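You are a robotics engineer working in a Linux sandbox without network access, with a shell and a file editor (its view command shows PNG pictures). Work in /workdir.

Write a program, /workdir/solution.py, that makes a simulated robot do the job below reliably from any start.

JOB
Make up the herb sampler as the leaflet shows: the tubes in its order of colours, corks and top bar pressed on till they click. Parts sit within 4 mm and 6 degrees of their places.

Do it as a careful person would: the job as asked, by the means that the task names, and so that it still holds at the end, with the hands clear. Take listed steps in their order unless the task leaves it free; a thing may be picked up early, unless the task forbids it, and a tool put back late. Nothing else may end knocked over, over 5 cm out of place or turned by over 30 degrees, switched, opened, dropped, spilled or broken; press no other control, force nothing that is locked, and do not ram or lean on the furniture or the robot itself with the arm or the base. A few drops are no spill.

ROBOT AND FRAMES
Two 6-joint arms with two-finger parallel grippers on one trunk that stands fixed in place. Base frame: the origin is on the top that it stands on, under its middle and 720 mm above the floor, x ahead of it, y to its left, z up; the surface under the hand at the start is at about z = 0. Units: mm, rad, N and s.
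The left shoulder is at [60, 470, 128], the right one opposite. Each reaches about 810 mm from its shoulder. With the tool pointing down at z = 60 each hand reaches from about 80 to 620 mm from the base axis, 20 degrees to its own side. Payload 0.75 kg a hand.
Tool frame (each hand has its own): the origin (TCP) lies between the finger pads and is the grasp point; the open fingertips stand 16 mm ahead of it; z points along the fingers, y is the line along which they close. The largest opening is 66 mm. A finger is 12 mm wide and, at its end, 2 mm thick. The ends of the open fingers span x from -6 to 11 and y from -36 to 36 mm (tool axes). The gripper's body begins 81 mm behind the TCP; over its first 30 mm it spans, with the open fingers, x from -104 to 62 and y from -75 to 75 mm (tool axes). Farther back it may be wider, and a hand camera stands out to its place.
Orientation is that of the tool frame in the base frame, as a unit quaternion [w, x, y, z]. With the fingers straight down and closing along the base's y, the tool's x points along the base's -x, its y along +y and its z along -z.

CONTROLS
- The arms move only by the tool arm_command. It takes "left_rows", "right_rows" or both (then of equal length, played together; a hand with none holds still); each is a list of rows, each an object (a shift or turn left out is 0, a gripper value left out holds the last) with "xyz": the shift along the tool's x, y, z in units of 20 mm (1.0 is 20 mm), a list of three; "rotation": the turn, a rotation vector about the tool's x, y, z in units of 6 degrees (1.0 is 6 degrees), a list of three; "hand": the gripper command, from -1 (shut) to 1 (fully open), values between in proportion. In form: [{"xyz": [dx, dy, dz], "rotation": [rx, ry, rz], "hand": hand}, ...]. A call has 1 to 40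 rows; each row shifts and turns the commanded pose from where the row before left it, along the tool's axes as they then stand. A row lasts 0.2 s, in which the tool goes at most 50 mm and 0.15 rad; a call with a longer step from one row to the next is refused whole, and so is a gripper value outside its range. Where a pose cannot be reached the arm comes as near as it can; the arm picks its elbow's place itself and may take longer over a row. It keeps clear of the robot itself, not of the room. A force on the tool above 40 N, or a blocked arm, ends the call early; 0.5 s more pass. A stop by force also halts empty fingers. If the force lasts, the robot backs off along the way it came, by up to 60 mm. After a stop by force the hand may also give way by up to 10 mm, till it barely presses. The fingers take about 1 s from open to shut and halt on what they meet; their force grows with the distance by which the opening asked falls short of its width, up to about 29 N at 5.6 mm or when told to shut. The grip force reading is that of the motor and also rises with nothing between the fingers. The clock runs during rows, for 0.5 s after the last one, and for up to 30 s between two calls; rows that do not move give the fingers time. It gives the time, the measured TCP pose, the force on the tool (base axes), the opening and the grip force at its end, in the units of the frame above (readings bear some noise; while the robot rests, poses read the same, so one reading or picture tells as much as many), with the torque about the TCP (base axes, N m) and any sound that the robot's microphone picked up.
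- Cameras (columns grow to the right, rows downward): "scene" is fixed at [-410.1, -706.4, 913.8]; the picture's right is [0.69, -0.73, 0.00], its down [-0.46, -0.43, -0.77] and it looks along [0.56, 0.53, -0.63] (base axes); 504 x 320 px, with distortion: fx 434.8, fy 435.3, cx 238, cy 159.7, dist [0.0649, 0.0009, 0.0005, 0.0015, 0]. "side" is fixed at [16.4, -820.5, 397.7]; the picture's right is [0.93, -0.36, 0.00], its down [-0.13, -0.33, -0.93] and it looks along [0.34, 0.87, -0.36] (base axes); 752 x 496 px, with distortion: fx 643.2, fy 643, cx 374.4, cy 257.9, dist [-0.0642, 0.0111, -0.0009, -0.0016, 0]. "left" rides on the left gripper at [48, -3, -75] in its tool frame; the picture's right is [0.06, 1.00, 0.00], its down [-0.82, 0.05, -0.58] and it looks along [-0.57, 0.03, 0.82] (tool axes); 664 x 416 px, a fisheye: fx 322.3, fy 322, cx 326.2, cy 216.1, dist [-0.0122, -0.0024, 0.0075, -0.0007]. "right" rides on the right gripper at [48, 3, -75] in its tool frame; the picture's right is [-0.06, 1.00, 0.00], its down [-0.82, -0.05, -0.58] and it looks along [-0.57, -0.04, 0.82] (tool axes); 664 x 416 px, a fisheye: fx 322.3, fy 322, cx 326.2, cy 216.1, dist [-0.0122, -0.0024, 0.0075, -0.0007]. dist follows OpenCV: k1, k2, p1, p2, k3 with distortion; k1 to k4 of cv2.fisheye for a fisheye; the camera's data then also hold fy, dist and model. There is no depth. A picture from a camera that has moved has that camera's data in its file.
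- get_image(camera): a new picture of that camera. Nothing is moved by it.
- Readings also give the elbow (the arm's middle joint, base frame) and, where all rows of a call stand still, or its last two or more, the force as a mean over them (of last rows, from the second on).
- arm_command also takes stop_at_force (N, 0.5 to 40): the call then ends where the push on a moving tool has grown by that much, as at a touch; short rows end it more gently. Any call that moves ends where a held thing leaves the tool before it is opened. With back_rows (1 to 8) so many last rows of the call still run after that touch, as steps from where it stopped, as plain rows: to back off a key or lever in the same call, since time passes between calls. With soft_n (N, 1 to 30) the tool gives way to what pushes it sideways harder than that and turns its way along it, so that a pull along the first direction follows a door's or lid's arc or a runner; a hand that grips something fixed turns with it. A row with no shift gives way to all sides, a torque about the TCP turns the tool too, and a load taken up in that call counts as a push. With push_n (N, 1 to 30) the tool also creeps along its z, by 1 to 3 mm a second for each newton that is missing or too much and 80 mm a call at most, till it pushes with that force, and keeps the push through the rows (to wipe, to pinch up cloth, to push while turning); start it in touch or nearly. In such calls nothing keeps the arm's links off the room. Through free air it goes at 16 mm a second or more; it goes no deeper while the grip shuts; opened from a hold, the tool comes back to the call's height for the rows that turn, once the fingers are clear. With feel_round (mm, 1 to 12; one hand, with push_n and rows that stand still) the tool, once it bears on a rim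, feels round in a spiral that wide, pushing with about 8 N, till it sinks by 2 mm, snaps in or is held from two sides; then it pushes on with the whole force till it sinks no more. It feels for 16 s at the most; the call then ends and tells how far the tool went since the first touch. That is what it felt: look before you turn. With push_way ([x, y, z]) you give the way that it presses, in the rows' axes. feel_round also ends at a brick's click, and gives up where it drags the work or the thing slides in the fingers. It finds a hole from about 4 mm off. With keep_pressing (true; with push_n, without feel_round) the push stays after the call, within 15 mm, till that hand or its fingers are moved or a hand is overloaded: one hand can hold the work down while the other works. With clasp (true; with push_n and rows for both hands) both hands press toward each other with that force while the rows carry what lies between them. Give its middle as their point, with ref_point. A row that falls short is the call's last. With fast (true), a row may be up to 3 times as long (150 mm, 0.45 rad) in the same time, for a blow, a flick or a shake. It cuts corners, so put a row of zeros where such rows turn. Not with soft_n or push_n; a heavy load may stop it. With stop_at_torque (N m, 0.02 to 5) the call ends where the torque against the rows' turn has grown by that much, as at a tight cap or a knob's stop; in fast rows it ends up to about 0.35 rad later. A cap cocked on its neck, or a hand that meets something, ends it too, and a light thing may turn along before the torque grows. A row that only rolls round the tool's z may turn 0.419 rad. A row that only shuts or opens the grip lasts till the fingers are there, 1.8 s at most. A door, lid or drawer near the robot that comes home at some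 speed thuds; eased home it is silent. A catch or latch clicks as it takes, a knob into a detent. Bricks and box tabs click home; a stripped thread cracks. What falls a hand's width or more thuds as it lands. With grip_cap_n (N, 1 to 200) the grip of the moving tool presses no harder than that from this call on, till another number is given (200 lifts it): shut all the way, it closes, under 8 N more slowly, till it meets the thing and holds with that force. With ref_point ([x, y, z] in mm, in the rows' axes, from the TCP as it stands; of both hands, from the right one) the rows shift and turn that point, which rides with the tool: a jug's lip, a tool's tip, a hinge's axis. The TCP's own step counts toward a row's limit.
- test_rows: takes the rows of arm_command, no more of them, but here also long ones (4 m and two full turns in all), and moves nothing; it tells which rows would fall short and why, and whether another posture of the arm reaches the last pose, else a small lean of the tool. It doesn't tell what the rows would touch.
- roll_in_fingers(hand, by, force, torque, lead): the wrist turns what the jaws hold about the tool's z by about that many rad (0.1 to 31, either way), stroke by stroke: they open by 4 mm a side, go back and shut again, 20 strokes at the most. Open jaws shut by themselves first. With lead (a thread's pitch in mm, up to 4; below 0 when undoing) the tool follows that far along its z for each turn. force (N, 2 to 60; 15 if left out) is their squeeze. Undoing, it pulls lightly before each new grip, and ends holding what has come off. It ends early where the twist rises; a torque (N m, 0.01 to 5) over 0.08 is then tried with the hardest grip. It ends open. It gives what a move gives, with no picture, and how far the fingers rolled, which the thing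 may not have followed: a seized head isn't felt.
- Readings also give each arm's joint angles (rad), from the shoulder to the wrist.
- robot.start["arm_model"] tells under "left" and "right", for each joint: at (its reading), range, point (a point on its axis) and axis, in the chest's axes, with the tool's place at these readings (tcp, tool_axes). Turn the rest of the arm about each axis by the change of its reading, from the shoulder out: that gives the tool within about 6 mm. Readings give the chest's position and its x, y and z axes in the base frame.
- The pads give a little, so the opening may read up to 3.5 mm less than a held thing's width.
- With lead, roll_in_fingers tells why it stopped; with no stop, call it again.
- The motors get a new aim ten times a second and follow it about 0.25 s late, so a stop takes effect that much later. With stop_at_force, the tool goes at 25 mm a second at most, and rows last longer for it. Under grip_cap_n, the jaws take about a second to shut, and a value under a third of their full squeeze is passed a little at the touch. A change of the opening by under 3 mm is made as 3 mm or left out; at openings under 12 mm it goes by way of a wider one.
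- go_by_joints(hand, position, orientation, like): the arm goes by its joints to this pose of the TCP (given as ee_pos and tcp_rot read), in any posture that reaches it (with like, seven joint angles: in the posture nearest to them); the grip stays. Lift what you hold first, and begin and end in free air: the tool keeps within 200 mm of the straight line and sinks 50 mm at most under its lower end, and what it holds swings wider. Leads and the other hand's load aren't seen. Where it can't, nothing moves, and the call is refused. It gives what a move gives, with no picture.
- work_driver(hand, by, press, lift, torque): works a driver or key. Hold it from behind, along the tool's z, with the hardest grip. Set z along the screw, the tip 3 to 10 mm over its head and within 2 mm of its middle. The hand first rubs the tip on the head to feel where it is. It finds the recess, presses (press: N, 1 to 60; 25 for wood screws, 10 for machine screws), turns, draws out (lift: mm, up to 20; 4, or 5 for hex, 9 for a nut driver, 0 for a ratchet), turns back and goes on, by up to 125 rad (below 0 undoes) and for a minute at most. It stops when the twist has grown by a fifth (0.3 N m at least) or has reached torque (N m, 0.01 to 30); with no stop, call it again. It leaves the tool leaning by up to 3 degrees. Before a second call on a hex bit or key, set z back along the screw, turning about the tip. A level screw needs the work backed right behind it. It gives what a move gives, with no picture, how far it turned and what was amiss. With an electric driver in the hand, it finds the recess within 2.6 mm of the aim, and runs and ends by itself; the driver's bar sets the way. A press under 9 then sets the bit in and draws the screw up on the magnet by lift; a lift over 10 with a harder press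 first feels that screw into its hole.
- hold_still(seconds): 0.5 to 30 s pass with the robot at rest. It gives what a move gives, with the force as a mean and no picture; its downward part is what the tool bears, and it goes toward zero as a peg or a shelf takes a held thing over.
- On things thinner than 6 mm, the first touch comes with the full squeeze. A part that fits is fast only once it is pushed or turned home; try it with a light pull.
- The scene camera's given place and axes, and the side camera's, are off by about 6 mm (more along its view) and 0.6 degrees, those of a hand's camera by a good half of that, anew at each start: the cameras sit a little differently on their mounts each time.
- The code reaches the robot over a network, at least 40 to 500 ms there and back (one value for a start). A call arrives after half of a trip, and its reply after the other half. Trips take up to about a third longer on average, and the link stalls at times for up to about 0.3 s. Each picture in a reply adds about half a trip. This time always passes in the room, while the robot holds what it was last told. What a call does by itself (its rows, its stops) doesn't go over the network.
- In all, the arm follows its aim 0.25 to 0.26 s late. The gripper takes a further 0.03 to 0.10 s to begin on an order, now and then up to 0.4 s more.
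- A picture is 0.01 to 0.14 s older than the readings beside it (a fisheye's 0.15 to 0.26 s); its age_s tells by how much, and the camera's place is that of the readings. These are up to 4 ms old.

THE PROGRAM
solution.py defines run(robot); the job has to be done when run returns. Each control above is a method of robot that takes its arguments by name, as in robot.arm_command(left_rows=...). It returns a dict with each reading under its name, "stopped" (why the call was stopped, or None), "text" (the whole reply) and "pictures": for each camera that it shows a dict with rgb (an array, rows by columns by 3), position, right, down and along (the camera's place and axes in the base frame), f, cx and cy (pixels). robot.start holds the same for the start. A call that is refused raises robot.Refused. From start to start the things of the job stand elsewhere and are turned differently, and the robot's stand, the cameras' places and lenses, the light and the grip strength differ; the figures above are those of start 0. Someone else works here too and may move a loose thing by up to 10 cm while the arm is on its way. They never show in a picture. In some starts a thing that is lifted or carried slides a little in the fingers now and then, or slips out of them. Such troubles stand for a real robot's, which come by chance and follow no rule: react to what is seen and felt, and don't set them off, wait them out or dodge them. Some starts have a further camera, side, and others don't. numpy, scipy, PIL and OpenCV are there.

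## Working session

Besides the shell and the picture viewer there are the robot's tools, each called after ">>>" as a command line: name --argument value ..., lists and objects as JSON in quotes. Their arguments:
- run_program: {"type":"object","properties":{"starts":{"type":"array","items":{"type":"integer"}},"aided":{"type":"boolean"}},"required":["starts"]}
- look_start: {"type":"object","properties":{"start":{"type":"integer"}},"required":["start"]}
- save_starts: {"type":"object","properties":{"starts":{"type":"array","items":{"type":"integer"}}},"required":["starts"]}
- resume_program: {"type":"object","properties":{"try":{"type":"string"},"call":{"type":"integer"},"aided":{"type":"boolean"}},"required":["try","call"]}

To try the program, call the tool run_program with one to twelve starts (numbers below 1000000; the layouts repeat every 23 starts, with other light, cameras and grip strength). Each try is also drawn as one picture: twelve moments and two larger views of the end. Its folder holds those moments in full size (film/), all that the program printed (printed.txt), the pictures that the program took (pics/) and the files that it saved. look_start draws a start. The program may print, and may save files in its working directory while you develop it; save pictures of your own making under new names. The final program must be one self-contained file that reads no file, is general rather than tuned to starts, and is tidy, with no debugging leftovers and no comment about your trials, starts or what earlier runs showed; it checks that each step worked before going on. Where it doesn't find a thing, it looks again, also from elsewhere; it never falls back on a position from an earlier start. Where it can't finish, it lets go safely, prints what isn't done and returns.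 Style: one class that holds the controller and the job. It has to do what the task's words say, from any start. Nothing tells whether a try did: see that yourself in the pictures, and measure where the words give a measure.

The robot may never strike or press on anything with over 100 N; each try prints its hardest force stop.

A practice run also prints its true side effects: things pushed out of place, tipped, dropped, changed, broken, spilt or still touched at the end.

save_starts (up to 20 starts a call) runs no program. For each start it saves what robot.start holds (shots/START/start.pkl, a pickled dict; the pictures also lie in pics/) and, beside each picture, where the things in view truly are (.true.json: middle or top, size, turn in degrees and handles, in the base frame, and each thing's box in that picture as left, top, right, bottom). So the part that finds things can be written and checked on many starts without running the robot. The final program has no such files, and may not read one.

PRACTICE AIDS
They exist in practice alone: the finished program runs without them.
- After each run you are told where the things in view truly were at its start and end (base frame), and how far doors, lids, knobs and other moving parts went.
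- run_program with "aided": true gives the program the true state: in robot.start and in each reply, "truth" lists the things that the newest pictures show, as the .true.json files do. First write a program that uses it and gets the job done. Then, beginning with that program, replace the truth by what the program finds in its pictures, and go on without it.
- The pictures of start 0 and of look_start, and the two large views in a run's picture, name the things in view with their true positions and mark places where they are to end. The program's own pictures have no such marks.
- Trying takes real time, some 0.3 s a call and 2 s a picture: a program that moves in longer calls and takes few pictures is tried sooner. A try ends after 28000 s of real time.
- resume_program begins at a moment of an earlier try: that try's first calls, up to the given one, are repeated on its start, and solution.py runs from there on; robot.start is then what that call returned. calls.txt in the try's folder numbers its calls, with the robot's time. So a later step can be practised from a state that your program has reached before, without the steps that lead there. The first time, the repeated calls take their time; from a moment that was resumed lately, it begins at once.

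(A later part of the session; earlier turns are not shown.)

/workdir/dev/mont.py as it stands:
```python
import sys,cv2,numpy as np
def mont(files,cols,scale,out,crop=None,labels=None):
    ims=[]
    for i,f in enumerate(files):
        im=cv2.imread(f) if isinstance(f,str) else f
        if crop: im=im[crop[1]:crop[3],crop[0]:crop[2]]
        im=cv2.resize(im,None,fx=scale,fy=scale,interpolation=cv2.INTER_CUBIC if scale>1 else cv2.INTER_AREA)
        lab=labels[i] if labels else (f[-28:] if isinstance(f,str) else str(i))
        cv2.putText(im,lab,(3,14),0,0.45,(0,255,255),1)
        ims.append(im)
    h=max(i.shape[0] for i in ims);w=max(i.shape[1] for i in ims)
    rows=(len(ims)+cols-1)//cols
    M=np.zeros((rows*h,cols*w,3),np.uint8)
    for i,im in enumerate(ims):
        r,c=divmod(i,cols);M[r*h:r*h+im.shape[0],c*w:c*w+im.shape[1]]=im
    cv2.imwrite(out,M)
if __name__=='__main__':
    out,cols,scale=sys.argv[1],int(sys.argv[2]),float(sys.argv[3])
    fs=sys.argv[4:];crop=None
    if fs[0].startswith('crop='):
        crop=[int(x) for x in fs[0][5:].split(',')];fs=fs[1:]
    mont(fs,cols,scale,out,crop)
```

View /tmp/a.png

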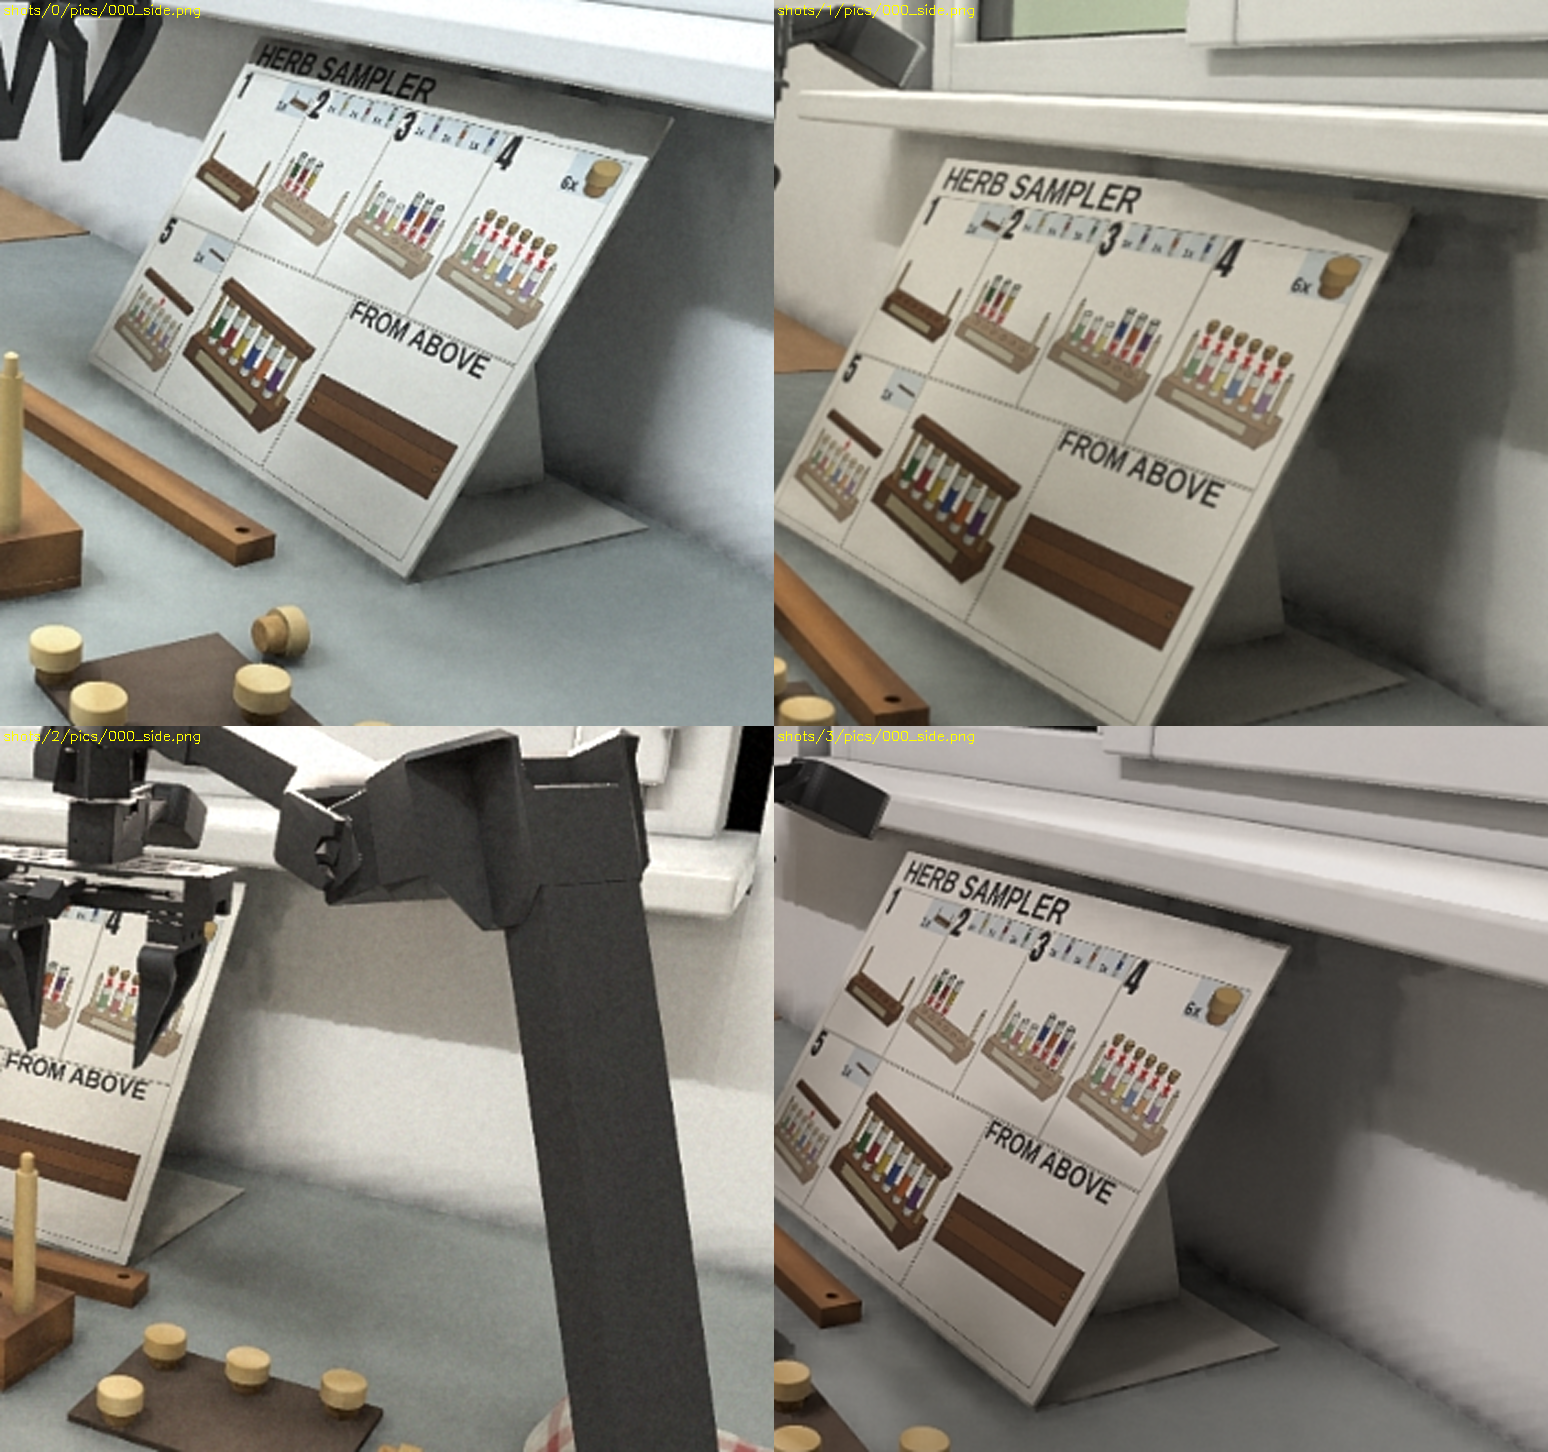

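View /tmp/b.png

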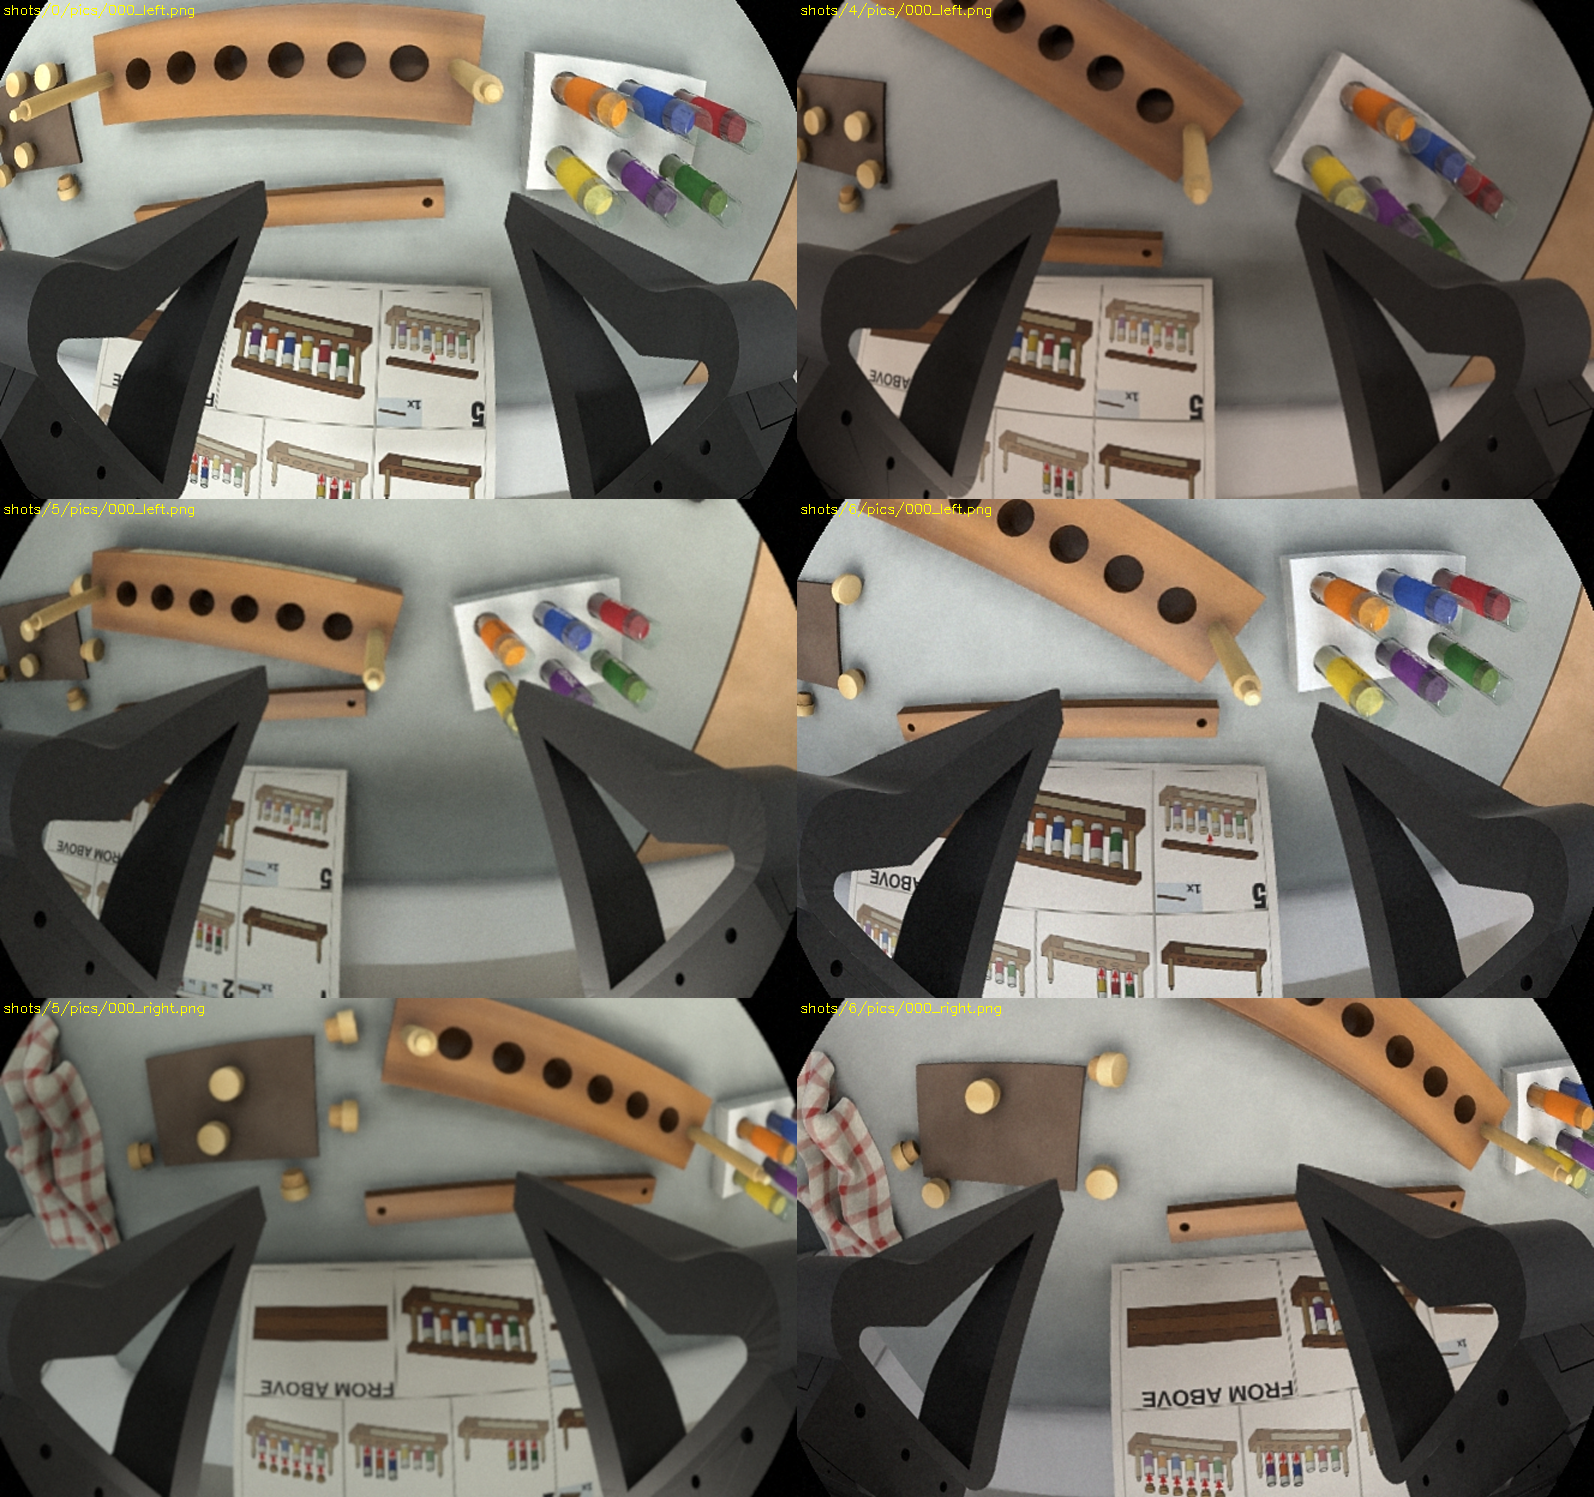

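```bash
cd /workdir; cat > dev/base.py <<'E'
import numpy as np, pickle, os, time
from scipy.spatial.transform import Rotation as Rot
def q2R(q): return Rot.from_quat([q[1],q[2],q[3],q[0]]).as_matrix()
def down(yaw=0,pitch=0,roll=0):
    return Rot.from_euler('z',yaw,degrees=True).as_matrix()@Rot.from_euler('yx',[pitch,roll],degrees=True).as_matrix()@np.diag([-1.,1,-1])
class X:
    def __init__(s,robot):
        s.r=robot; s.last=robot.start; s.log=[]; s.n=0
        s.cmd={h:(np.array(robot.start[h+'_ee_pos'],float),q2R(robot.start[h+'_tcp_rot'])) for h in('left','right')}
    def pose(s,h): return np.array(s.last[h+'_ee_pos'],float),q2R(s.last[h+'_tcp_rot'])
    def rows(s,h,p,R,step=30,hand=None,hold=0):
        p0,R0=s.cmd[h]; p=np.array(p,float)
        rv=Rot.from_matrix(R0.T@R).as_rotvec()
        n=max(1,int(np.ceil(max(np.linalg.norm(p-p0)/step,np.linalg.norm(rv)/0.14))))
        out=[];Rc=R0
        for i in range(n):
            row={'xyz':list(Rc.T@(p-p0)/n/20),'rotation':list(np.degrees(rv/n)/6)}
            if hand is not None: row['hand']=hand
            out.append(row);Rc=Rc@Rot.from_rotvec(rv/n).as_matrix()
        out+=[{'xyz':[0,0,0]}]*hold
        return out
    def move(s,h,p,R,step=30,hand=None,hold=0,**k):
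        rows=s.rows(h,p,R,step,hand,hold)
        t=time.time()
        s.last=s.r.arm_command(**{h+'_rows':rows},**k)
        s.cmd[h]=(np.array(p,float),R)
        pm,Rm=s.pose(h)
        print(h,'cmd',np.round(p,1),'err',np.round(pm-p,1),np.round(np.degrees(Rot.from_matrix(Rm@R.T).as_rotvec()),1),'F',s.last[h+'_force'],'op',s.last[h+'_opening'],s.last['stopped'],list(s.last.get('pictures',{})),'t%.1f'%s.last['time_s'],'%.1fs'%(time.time()-t))
        return s.last
    def snap(s,h,tag=''):
        r=s.r.get_image(camera=h)
        s.log.append(dict(tag=tag,cam=h,reply={k:v for k,v in r.items()},last={k:v for k,v in s.last.items() if k!='pictures'},cmd=dict(s.cmd)))
        return r
    def save(s):
        pickle.dump(dict(start=s.r.start,log=s.log),open('log.pkl','wb'))
E
cat > dev/e1.py <<'E'
def run(robot):
    x=X(robot)
    print(os.getcwd(),os.path.exists('/workdir/dev'))
    r=x.move('right',[300,-330,280],down())
    print(r['text'])
    r=x.snap('left'); print(r.keys(), r['text'])
    for p,R in [([300,10,260],down()),([340,10,200],down()),([340,10,200],down(0,15)),([340,10,200],down(0,-15)),([340,60,200],down(45)),([340,10,200],down(90)),([340,110,200],down(90)),([340,-70,200],down(90)),([340,10,200],down(0)),([340,-70,200],down(-90)),([340,10,200],down(-90)),([340,110,200],down(-90)),([340,10,200],down(0))]:
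        x.move('left',p,R); x.snap('left')
    x.move('left',[340,10,200],down(0),hand=0,hold=3); x.snap('left')
    x.move('left',[340,10,200],down(0),hand=-1,hold=3); x.snap('left')
    x.move('left',[320,320,200],down(0),hand=1); x.snap('left')
    x.move('left',[320,320,150],down(0),hand=1); x.snap('left')
    x.move('left',[320,320,250],down(0),hand=1)
    for p,R in [([340,10,200],down()),([340,10,200],down(90)),([340,10,200],down(-90)),([340,10,200],down(0)),([340,-250,200],down()),([340,-250,120],down()),([340,-250,70],down())]:
        x.move('right',p,R); x.snap('right')
    x.save()
E
cat dev/base.py dev/e1.py > solution.py
```

```text
(no output)
```

>>> run_program --starts '[3]' --aided true

```text
start 3: the program ran to its end; ended at 55 s after 51 calls; force stops 0; side effects: none; picture: runs/004_start3/film.png
truly, at the start (base frame, mm): teak tube stand middle [334.0, 14.0, 73.0], turned -87.0 degrees; moringa tube middle [350.0, 377.0, 61.0], turned -90.0 degrees; roselle tube middle [290.0, 377.0, 61.0], turned -90.0 degrees; lemongrass tube middle [350.0, 261.0, 61.0], turned -90.0 degrees; blue pea tube middle [290.0, 319.0, 61.0], turned -90.0 degrees; turmeric tube middle [290.0, 261.0, 61.0], turned -90.0 degrees; basil tube middle [350.0, 319.0, 61.0], turned -90.0 degrees; cork middle [294.0, -189.0, 18.0], turned 22.0 degrees; cork middle [340.0, -263.0, 18.0], turned -68.0 degrees; cork middle [313.0, -329.0, 18.0], turned -135.0 degrees; cork middle [365.0, -197.0, 18.0], turned 89.0 degrees; cork middle [408.0, -281.0, 12.0], turned 60.0 degrees; cork middle [378.0, -354.0, 13.0], turned -22.0 degrees; top bar middle [441.0, 43.0, 8.0], turned -89.0 degrees; small parts board middle [333.0, -252.0, 3.0], turned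 -91.0 degrees; filling block middle [320.0, 319.0, 13.0], turned -90.0 degrees
truly, at the end (base frame, mm): teak tube stand middle [334.0, 14.0, 73.0], turned -87.0 degrees; moringa tube middle [350.0, 377.0, 61.0], turned -90.0 degrees; roselle tube middle [290.0, 377.0, 61.0], turned -90.0 degrees; lemongrass tube middle [350.0, 261.0, 61.0], turned -90.0 degrees; blue pea tube middle [290.0, 319.0, 61.0], turned -90.0 degrees; turmeric tube middle [290.0, 261.0, 61.0], turned -90.0 degrees; basil tube middle [350.0, 319.0, 61.0], turned -90.0 degrees; cork middle [294.0, -189.0, 18.0], turned 22.0 degrees; cork middle [340.0, -263.0, 18.0], turned -68.0 degrees; cork middle [313.0, -329.0, 18.0], turned -135.0 degrees; cork middle [365.0, -197.0, 18.0], turned 89.0 degrees; cork middle [408.0, -281.0, 12.0], turned 60.0 degrees; cork middle [378.0, -354.0, 13.0], turned -22.0 degrees; top bar middle [441.0, 43.0, 8.0], turned -89.0 degrees; small parts board middle [333.0, -252.0, 3.0], turned -91.0 degrees; tea towel middle [347.0, -479.0, 15.0], its own corners [[223.0, -441.0, 1.0], [210.0, -563.0, 1.0], [485.0, -576.0, 1.0], [499.0, -434.0, 1.0]], 44% lying open
 0.9 13.5 -2.1] [-0.1 -6.6 -0.2] F [-4.9, 6.3, -1.9] op 65.9 None [] t5.9 1.0s
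left cmd [340  10 200] err [  3.1  12.6 -17.8] [ 1.3 -5.1  0.1] F [8.7, -18.4, 3.7] op 65.9 None [] t7.4 1.6s
left cmd [340  60 200] err [  3.   10.3 -16.4] [ 1.1 -6.1 -0.5] F [9.4, -14.8, 3.5] op 65.9 None [] t9.2 1.6s
left cmd [340  10 200] err [ 3.3 16.6 -1.7] [-0.1 -6.4 -0.2] F [-9.6, 18.6, -8.7] op 65.9 None [] t11.1 2.2s
left cmd [340 110 200] err [  1.2  10.9 -13.6] [ 1.  -5.5 -0.2] F [9.0, -12.8, 3.6] op 65.9 None [] t12.5 1.3s
left cmd [340 -70 200] err [ 0.8 62.4 -1.6] [-0.2 -6.3  0.2] F [-3.8, 8.6, -1.2] op 65.9 None [] t14.2 2.4s
left cmd [340  10 200] err [  1.9  59.6 -16.3] [ 1.  -5.6  0. ] F [9.8, -15.3, 4.8] op 65.9 None [] t17.3 3.7s
left cmd [340 -70 200] err [ 2.6 63.5 -2.6] [-0.2 -6.3  0.5] F [-5.3, 10.2, -3.1] op 65.9 None [] t20.3 4.1s
left cmd [340  10 200] err [  2.5  57.9 -15.5] [ 1.1 -5.8 -0.2] F [10.1, -15.0, 4.4] op 65.9 None [] t21.7 2.6s
left cmd [340 110 200] err [  1.7  59.9 -11.1] [ 0.6 -5.7 -0.2] F [8.3, -9.5, 2.9] op 65.9 None [] t23.1 2.7s
left cmd [340  10 200] err [ 0.8 64.5 -1.3] [-0.2 -6.3 -0.1] F [-8.0, 13.4, -5.5] op 65.9 None [] t26.2 5.2s
left cmd [340  10 200] err [ 0.8 64.2 -1.2] [-0.2 -6.3  0. ] F [-4.4, 8.3, -2.5] op 33.0 None [] t28.0 1.8s
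left cmd [340  10 200] err [ 1.1 63.9 -1. ] [-0.2 -6.4  0. ] F [-4.9, 8.1, -2.6] op 0.0 None [] t29.9 2.4s
left cmd [320 320 200] err [ 2.4 61.8 -8.5] [-0.2 -5.7  0. ] F [8.6, -2.9, 3.6] op 65.9 None [] t32.7 2.9s
left cmd [320 320 150] err [ 6.2 62.  -1.3] [-0.9 -7.1  0. ] F [0.0, -0.8, 4.4] op 65.9 None [] t33.8 1.6s
left cmd [320 320 250] err [ -4.7  64.9 -16.6] [-0.1 -5.2  0.2] F [1.6, 1.2, -6.1] op 65.9 None [] t35.2 2.4s
right cmd [340  10 200] err [ -0.6 -20.4   6.7] [ 0.   0.  -0.1] F [-3.7, -8.1, -2.3] op 65.9 None [] t38.2 5.5s
right cmd [340  10 200] err [ -1.6 -18.4  -1.7] [-0.8  0.2 -0.4] F [3.2, 4.5, 1.1] op 65.9 None [] t41.5 5.8s
right cmd [340  10 200] err [ -2.3 -18.   -0.1] [-0.6  0.3  0.3] F [3.9, 4.2, 2.0] op 65.9 None [] t46.8 6.6s
right cmd [340  10 200] err [ -2.  -17.3  -7.9] [-1.3  0.6 -0.2] F [3.7, 7.5, -0.8] op 65.9 None [] t49.9 2.5s
right cmd [ 340 -250  200] err [ -1.  -16.8   1.9] [-0.3  0.7 -0.1] F [9.6, 6.3, 4.5] op 65.9 None [] t52.4 2.4s
right cmd [ 340 -250  120] err [ -1.8 -19.1  11.7] [ 0.8 -0.7 -0.1] F [1.8, 0.9, 4.9] op 65.9 None [] t53.7 1.4s
right cmd [ 340 -250   70] err [ -1.2 -17.7  11.2] [ 0.8 -0.7 -0.1] F [2.2, 1.0, 4.6] op 65.9 None [] t54.7 1.2s
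```

```bash
cd /workdir; ls runs/004_start3 runs/004_start3/*/ | head -90 | tr '\n' ' '; head -c 3500 runs/004_start3/printed.txt; head -8 runs/004_start3/calls.txt | cut -c1-300
```

```text
runs/004_start3: calls.txt film film.png log.pkl pics printed.txt solution.py  runs/004_start3/film/: 00_0s.png 01_6s.png 02_11s.png 03_17s.png 04_23s.png 05_30s.png 06_30s.png 07_35s.png 08_42s.png 09_47s.png 10_52s.png 11_55s.png  runs/004_start3/pics/: 000_left.json 000_left.png 000_right.json 000_right.png 000_scene.json 000_scene.png 000_side.json 000_side.png 002_left.json 002_left.png 004_left.json 004_left.png 006_left.json 006_left.png 009_left.json 009_left.png 011_left.json 011_left.png 013_left.json 013_left.png 016_left.json 016_left.png 018_left.json 018_left.png 020_left.json 020_left.png 023_left.json 023_left.png 025_left.json 025_left.png 027_left.json 027_left.png 030_left.json 030_left.png 032_left.json 032_left.png 034_left.json 034_left.png 037_left.json 037_left.png 039_left.json 039_left.png 041_left.json 041_left.png 045_right.json 045_right.png 048_right.json 048_right.png 051_right.json 051_right.png 053_right.json 053_right.png 056_right.json 056_right.png 058_right.json 058_right.png 060_right.json 060_right.png /workdir/runs/004_start3 True
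right cmd [ 300 -330  280] err [ 2.5  3.8 -3.6] [ 0.1  0.3 -0.1] F [6.7, 5.2, 4.8] op 65.9 None [] t1.8 1.1s
time_s: 1.8
left_ee_pos: [330.1, 129.0, 228.5]
left_tcp_rot: [-0.004, 0.001, 1.0, 0.007]
left_force: [1.9, -2.9, 1.1]
left_wrist_torque: [0.11, 0.17, 0.02]
left_opening: 65.9
left_grasp_force: 0.2
left_joint angles: [0.902, 0.278, 0.0, 1.199, 0.0, 1.681, 0.899]
left_elbow: [147.0, 359.9, 399.9]
right_ee_pos: [302.5, -326.2, 276.4]
right_tcp_rot: [-0.003, 0.001, 1.0, 0.001]
right_force: [6.7, 5.2, 4.8]
right_wrist_torque: [0.09, -0.29, -0.04]
right_opening: 65.9
right_grasp_force: 0.0
right_joint angles: [0.532, -0.241, 0.0, 1.67, 0.005, 1.717, 0.534]
right_elbow: [48.0, -477.1, 433.9]
right joints allow a turn about the tool's z of: [2.443, -3.491]
chest position: [-0.2, -0.1, 128.1]
chest axes: [[1.0, 0.0, 0.0], [0.0, 1.0, 0.0], [0.0, 0.0, 1.0]]
dict_keys(['stopped', 'text', 'taken', 'truth', 'pictures']) taken
left cmd [300  10 260] err [ 4.  13.6 -2. ] [-0.1 -0.3  0.2] F [-4.8, 9.8, -3.3] op 65.9 None [] t3.5 1.5s
left cmd [340  10 200] err [  3.1  11.7 -13. ] [1.  0.3 0.1] F [11.8, -18.5, 7.0] op 65.9 None [] t4.8 1.4s
left cmd [340  10 200] err [ 0.9 13.5 -2.1] [-0.1 -6.6 -0.2] F [-4.9, 6.3, -1.9] op 65.9 None [] t5.9 1.0s
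left cmd [340  10 200] err [  3.1  12.6 -17.8] [ 1.3 -5.1  0.1] F [8.7, -18.4, 3.7] op 65.9 None [] t7.4 1.6s
left cmd [340  60 200] err [  3.   10.3 -16.4] [ 1.1 -6.1 -0.5] F [9.4, -14.8, 3.5] op 65.9 None [] t9.2 1.6s
left cmd [340  10 200] err [ 3.3 16.6 -1.7] [-0.1 -6.4 -0.2] F [-9.6, 18.6, -8.7] op 65.9 None [] t11.1 2.2s
left cmd [340 110 200] err [  1.2  10.9 -13.6] [ 1.  -5.5 -0.2] F [9.0, -12.8, 3.6] op 65.9 None [] t12.5 1.3s
left cmd [340 -70 200] err [ 0.8 62.4 -1.6] [-0.2 -6.3  0.2] F [-3.8, 8.6, -1.2] op 65.9 None [] t14.2 2.4s
left cmd [340  10 200] err [  1.9  59.6 -16.3] [ 1.  -5.6  0. ] F [9.8, -15.3, 4.8] op 65.9 None [] t17.3 3.7s
left cmd [340 -70 200] err [ 2.6 63.5 -2.6] [-0.2 -6.3  0.5] F [-5.3, 10.2, -3.1] op 65.9 None [] t20.3 4.1s
left cmd [340  10 200] err [  2.5  57.9 -15.5] [ 1.1 -5.8 -0.2] F [10.1, -15.0, 4.4] op 65.9 None [] t21.7 2.6s
left cmd [340 110 200] err [  1.7  59.9 -11.1] [ 0.6 -5.7 -0.2] F [8.3, -9.5, 2.9] op 65.9 None [] t23.1 2.7s
left cmd [340  10 200] err [ 0.8 64.5 -1.3] [-0.2 -6.3 -0.1] F [-8.0, 13.4, -5.5] op 65.9 None [] t26.2 5.2s
left cmd [340  10 200] err [ 0.8 64.2 -1.2] [-0.2 -6.3  0. ] F [-4.4, 8.3, -2.5] op 33.0 None [] t28.0 1.8s
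left cmd [340  10 200] err [ 1.1 63.9 -1. ] [-0.2 -6.4  0. ] F [-4.9, 8.1, -2.6] op 0.0 None [] t29.9 2.4s
left cmd [320 320 200] err [ 2.4 61.8 -8.5] [-0.2 -5.7  0. ] F [8.6, -2.9, 3.6] op 65.9 None [] t32.7 2.9s
left cmd [320 320 150] err [ 6.2 62.  -1.3] [-0.9 -7.1  0. ] F [0.0, -0.8, 4.4] op 65.9 None [] t33.8 1.6s
left cmd [320 320 250] err [ -4.7  64.9 -16.6] [-0.1 -5.2  0.2] F [1.6, 1.2, -6.1] op 65.9 None [] t35.2 2.4s
right cmd [340  10 200] err [ -0.6 -20.4   6.7] [ 0.   0.  -0.1] F [-3.7, -8.1, -2.3] op 65.9 None [] t38.2 5.5s
right cmd [340  10 200] err [ -1.6 -18.4  -1.7] [-0.8  0.2 -0.4] F [3.2, 4.5, 1.1] op 65.9 None [] t41.5 5.8s
right cmd [340  10 200] err [ -2.3 -18.   -0.1] [-0.6  0.3  0.3] F [3.9, 4.2, 2.0] op 65.9 None [] t46.8 6.6s
right cmd [340  10 200] err [ -2.  -17.3  -7.9] [-1.3  0.6 -0.2] F [3.7, 7.5, -0.8] op 65.9 None [] t49.9 2.5s
right cmd [ 340 -250  200] err [ -1.  -16.8   1.9] [-0.3  0.7 -0.1] F [9.6, 6.3, 4.5] op 65.9 None [] t52.4 2.4s
right cmd [ 340 -2501 1.8 s arm_command
2 1.8 s get_image
3 3.5 s arm_command
4 3.5 s get_image
5 4.8 s arm_command
6 4.9 s get_image
7 5.9 s arm_command
8 6.0 s get_image
```

View /workdir/runs/004_start3/film.png

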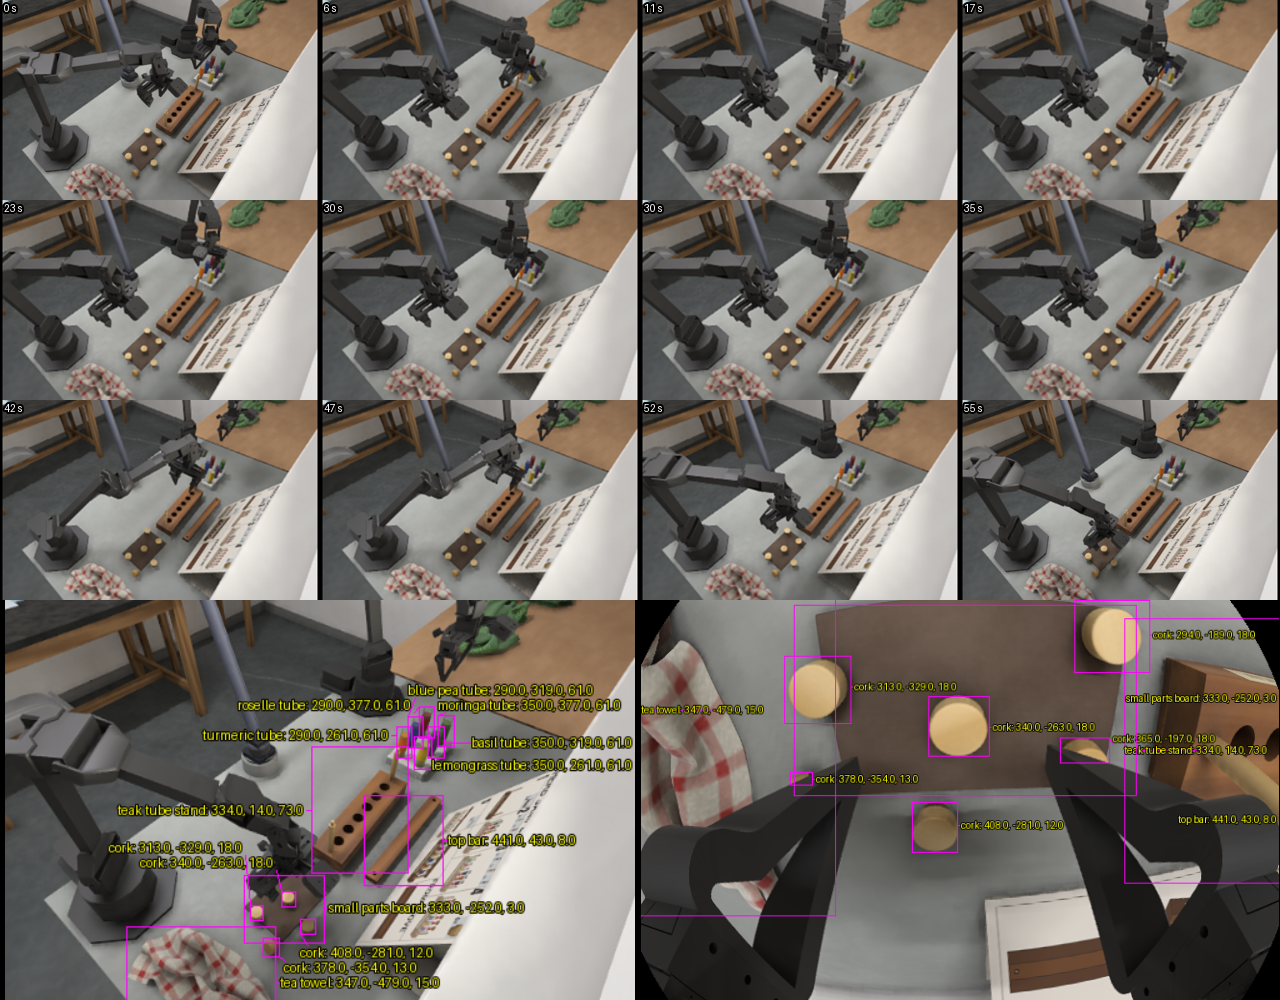

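```bash
cd /workdir; python3 dev/mont.py /tmp/a.png 2 1.2 runs/004_start3/pics/{006,016,032,034,037,039}_left.png; cat runs/004_start3/pics/006_left.json
```

```text
{"position": [294.4, 16.8, 260.6], "right": [-0.0633, 0.9978, 0.0195], "down": [0.8197, 0.0409, 0.5714], "along": [0.5693, 0.0522, -0.8205], "f": 322.3, "cx": 326.2, "cy": 216.1, "fy": 322.0, "dist": [-0.0122, -0.0024, 0.0075, -0.0007], "model": "fisheye", "age_s": 0.227}
```

View /tmp/a.png

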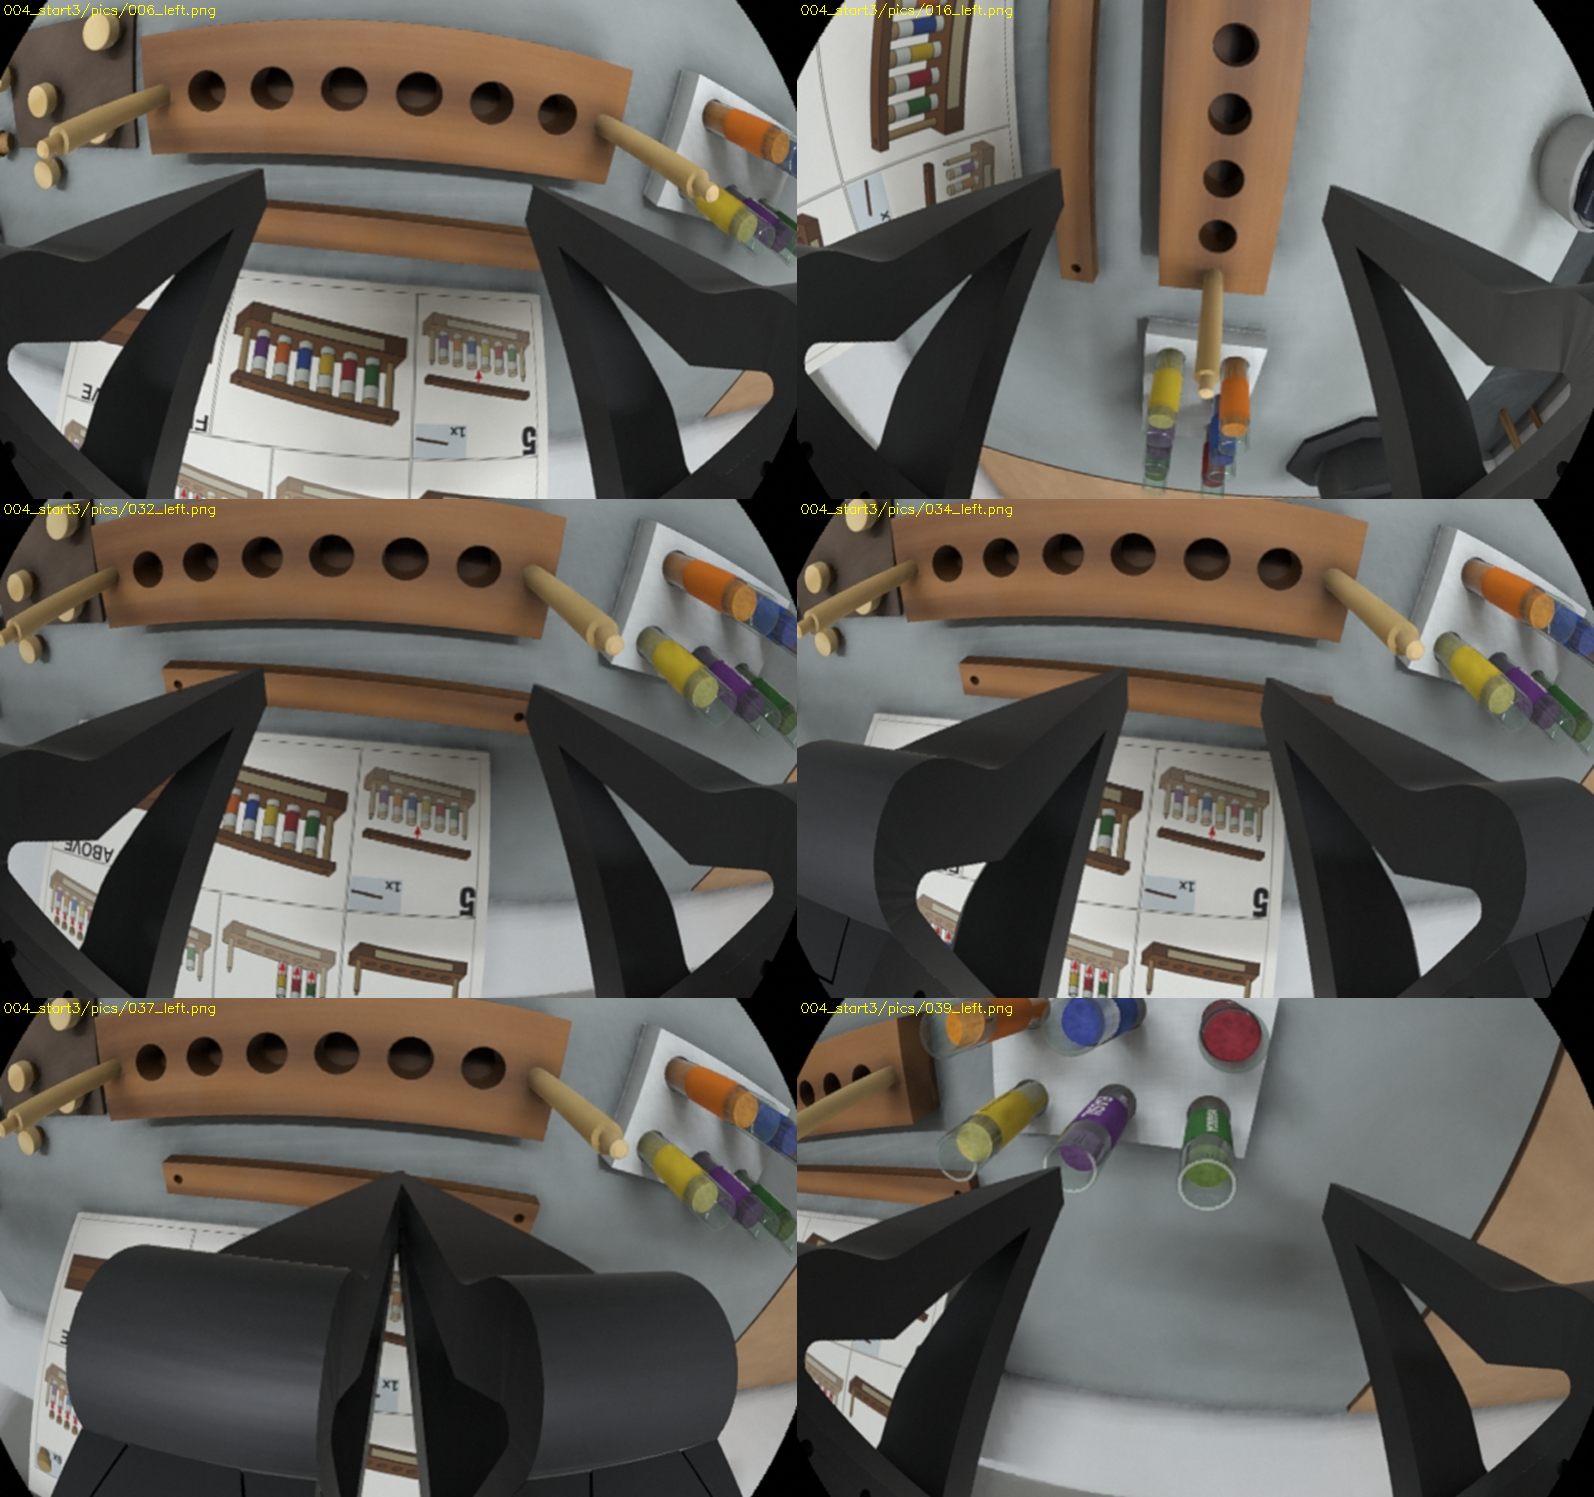

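```bash
cd /workdir; cat > dev/geo.py <<'E'
import numpy as np, cv2, pickle, json
from scipy.spatial.transform import Rotation as Rot
from scipy.optimize import least_squares
from scipy import ndimage as ndi
def q2R(q): return Rot.from_quat([q[1],q[2],q[3],q[0]]).as_matrix()
def T_(R,p):
    T=np.eye(4);T[:3,:3]=R;T[:3,3]=p;return T
def rv(v): return Rot.from_rotvec(v).as_matrix()
def Rz(d): return Rot.from_euler('z',d,degrees=True).as_matrix()
def inv(T): return T_(T[:3,:3].T,-T[:3,:3].T@T[:3,3])
def ap(T,P): return np.asarray(P)@T[:3,:3].T+T[:3,3]
def camT(p):
    R=np.array([p['right'],p['down'],p['along']]).T
    u,_,vt=np.linalg.svd(R);return T_(u@vt,p['position'])
def proj(p,Pc):
    Pc=np.atleast_2d(Pc);r=np.hypot(Pc[:,0],Pc[:,1])+1e-9;k=p['dist']
    if p['model']=='fisheye':
        t=np.arctan2(r,Pc[:,2]);t2=t*t;d=t*(1+t2*(k[0]+t2*(k[1]+t2*(k[2]+t2*k[3]))))
        return np.c_[p['cx']+p['f']*d*Pc[:,0]/r,p['cy']+p['fy']*d*Pc[:,1]/r]
    K=np.array([[p['f'],0,p['cx']],[0,p['fy'],p['cy']],[0,0,1]])
    return cv2.projectPoints(Pc.astype(float),np.zeros(3),np.zeros(3),K,np.array(k,float))[0][:,0]
def ray(p,uv):
    uv=np.atleast_2d(uv).astype(float);k=p['dist']
    x=(uv[:,0]-p['cx'])/p['f'];y=(uv[:,1]-p['cy'])/p['fy'];d=np.hypot(x,y)+1e-12;t=d.copy()
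    for _ in range(8):
        t2=t*t;t=d/(1+t2*(k[0]+t2*(k[1]+t2*(k[2]+t2*k[3]))))
    return np.c_[np.sin(t)*x/d,np.sin(t)*y/d,np.cos(t)]
def bump(T,x): return T@T_(rv(x[3:6]),x[:3])
E
cat > dev/t1.py <<'E'
from geo import *
L=pickle.load(open('../runs/004_start3/log.pkl','rb'))
e=L['log'][2];p=e['reply']['pictures']['left'];T0=camT(p)
S=T_(Rz(-87),[334,14,0])
uv=np.array([(142,38),(632,71),(605,184),(152,154),(207,90),(272,88),(344,89),(419,93),(492,102),(557,114),(44,150),(711,193)])/1.2
def pts(h,pi,po): return np.array([(152,-40,h),(-152,-40,h),(-152,40,h),(152,40,h)]+[(pi*(2.5-i),0,h) for i in range(6)]+[(po,0,146),(-po,0,146)])
f=lambda x:(proj(p,ap(inv(bump(T0,x))@S,pts(*x[6:])))-uv).ravel()
r=least_squares(f,[0,0,0,0,0,0,36,40,138],x_scale=[1]*3+[.01]*3+[1]*3)
T=bump(T0,r.x);print(r.x,np.round(r.fun,1));print(T[:3,3]-T0[:3,3],np.degrees(Rot.from_matrix(T[:3,:3]@T0[:3,:3].T).as_rotvec()))
print(e['reply']['truth'][0])
Tt=T_(q2R(e['last']['left_tcp_rot']),e['last']['left_ee_pos']);print(np.round(inv(Tt)@T0,4))
E
cd dev; python3 t1.py; cd ..; python3 dev/mont.py /tmp/a.png 2 4 crop=300,220,500,360 shots/{0,1,3,5}/pics/000_side.png
```

```text
[-9.79378989e-01  5.67740121e+00  8.54167419e+00  3.80168806e-02
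  1.64651213e-02 -6.64211114e-02  3.70304512e+01  4.20217069e+01
  1.33438150e+02] [-0.1 -1.   0.2 -1.2 -0.4  0.2  0.3  0.3  0.1  0.8  0.   0.1  0.1 -0.2
  0.1  0.6 -0.3  0.4  0.2 -0.  -0.2 -0.2 -0.2  0.1]
[ 9.578524   -0.29954294 -3.78343991] [-1.53127459  2.01340988  3.70390338]
{'name': 'teak tube stand', 'centre': [334.0, 14.0, 73.0], 'size': [304.0, 80.0, 146.0], 'yaw': -87.0, 'tilt': 0, 'foot_top_z': [0.0, 146.0]}
[[ 6.14000e-02 -8.16300e-01 -5.74300e-01  4.91493e+01]
 [ 9.98100e-01  4.96000e-02  3.63000e-02 -3.47930e+00]
 [-1.20000e-03 -5.75500e-01  8.17800e-01 -7.33819e+01]
 [ 0.00000e+00  0.00000e+00  0.00000e+00  1.00000e+00]]
```

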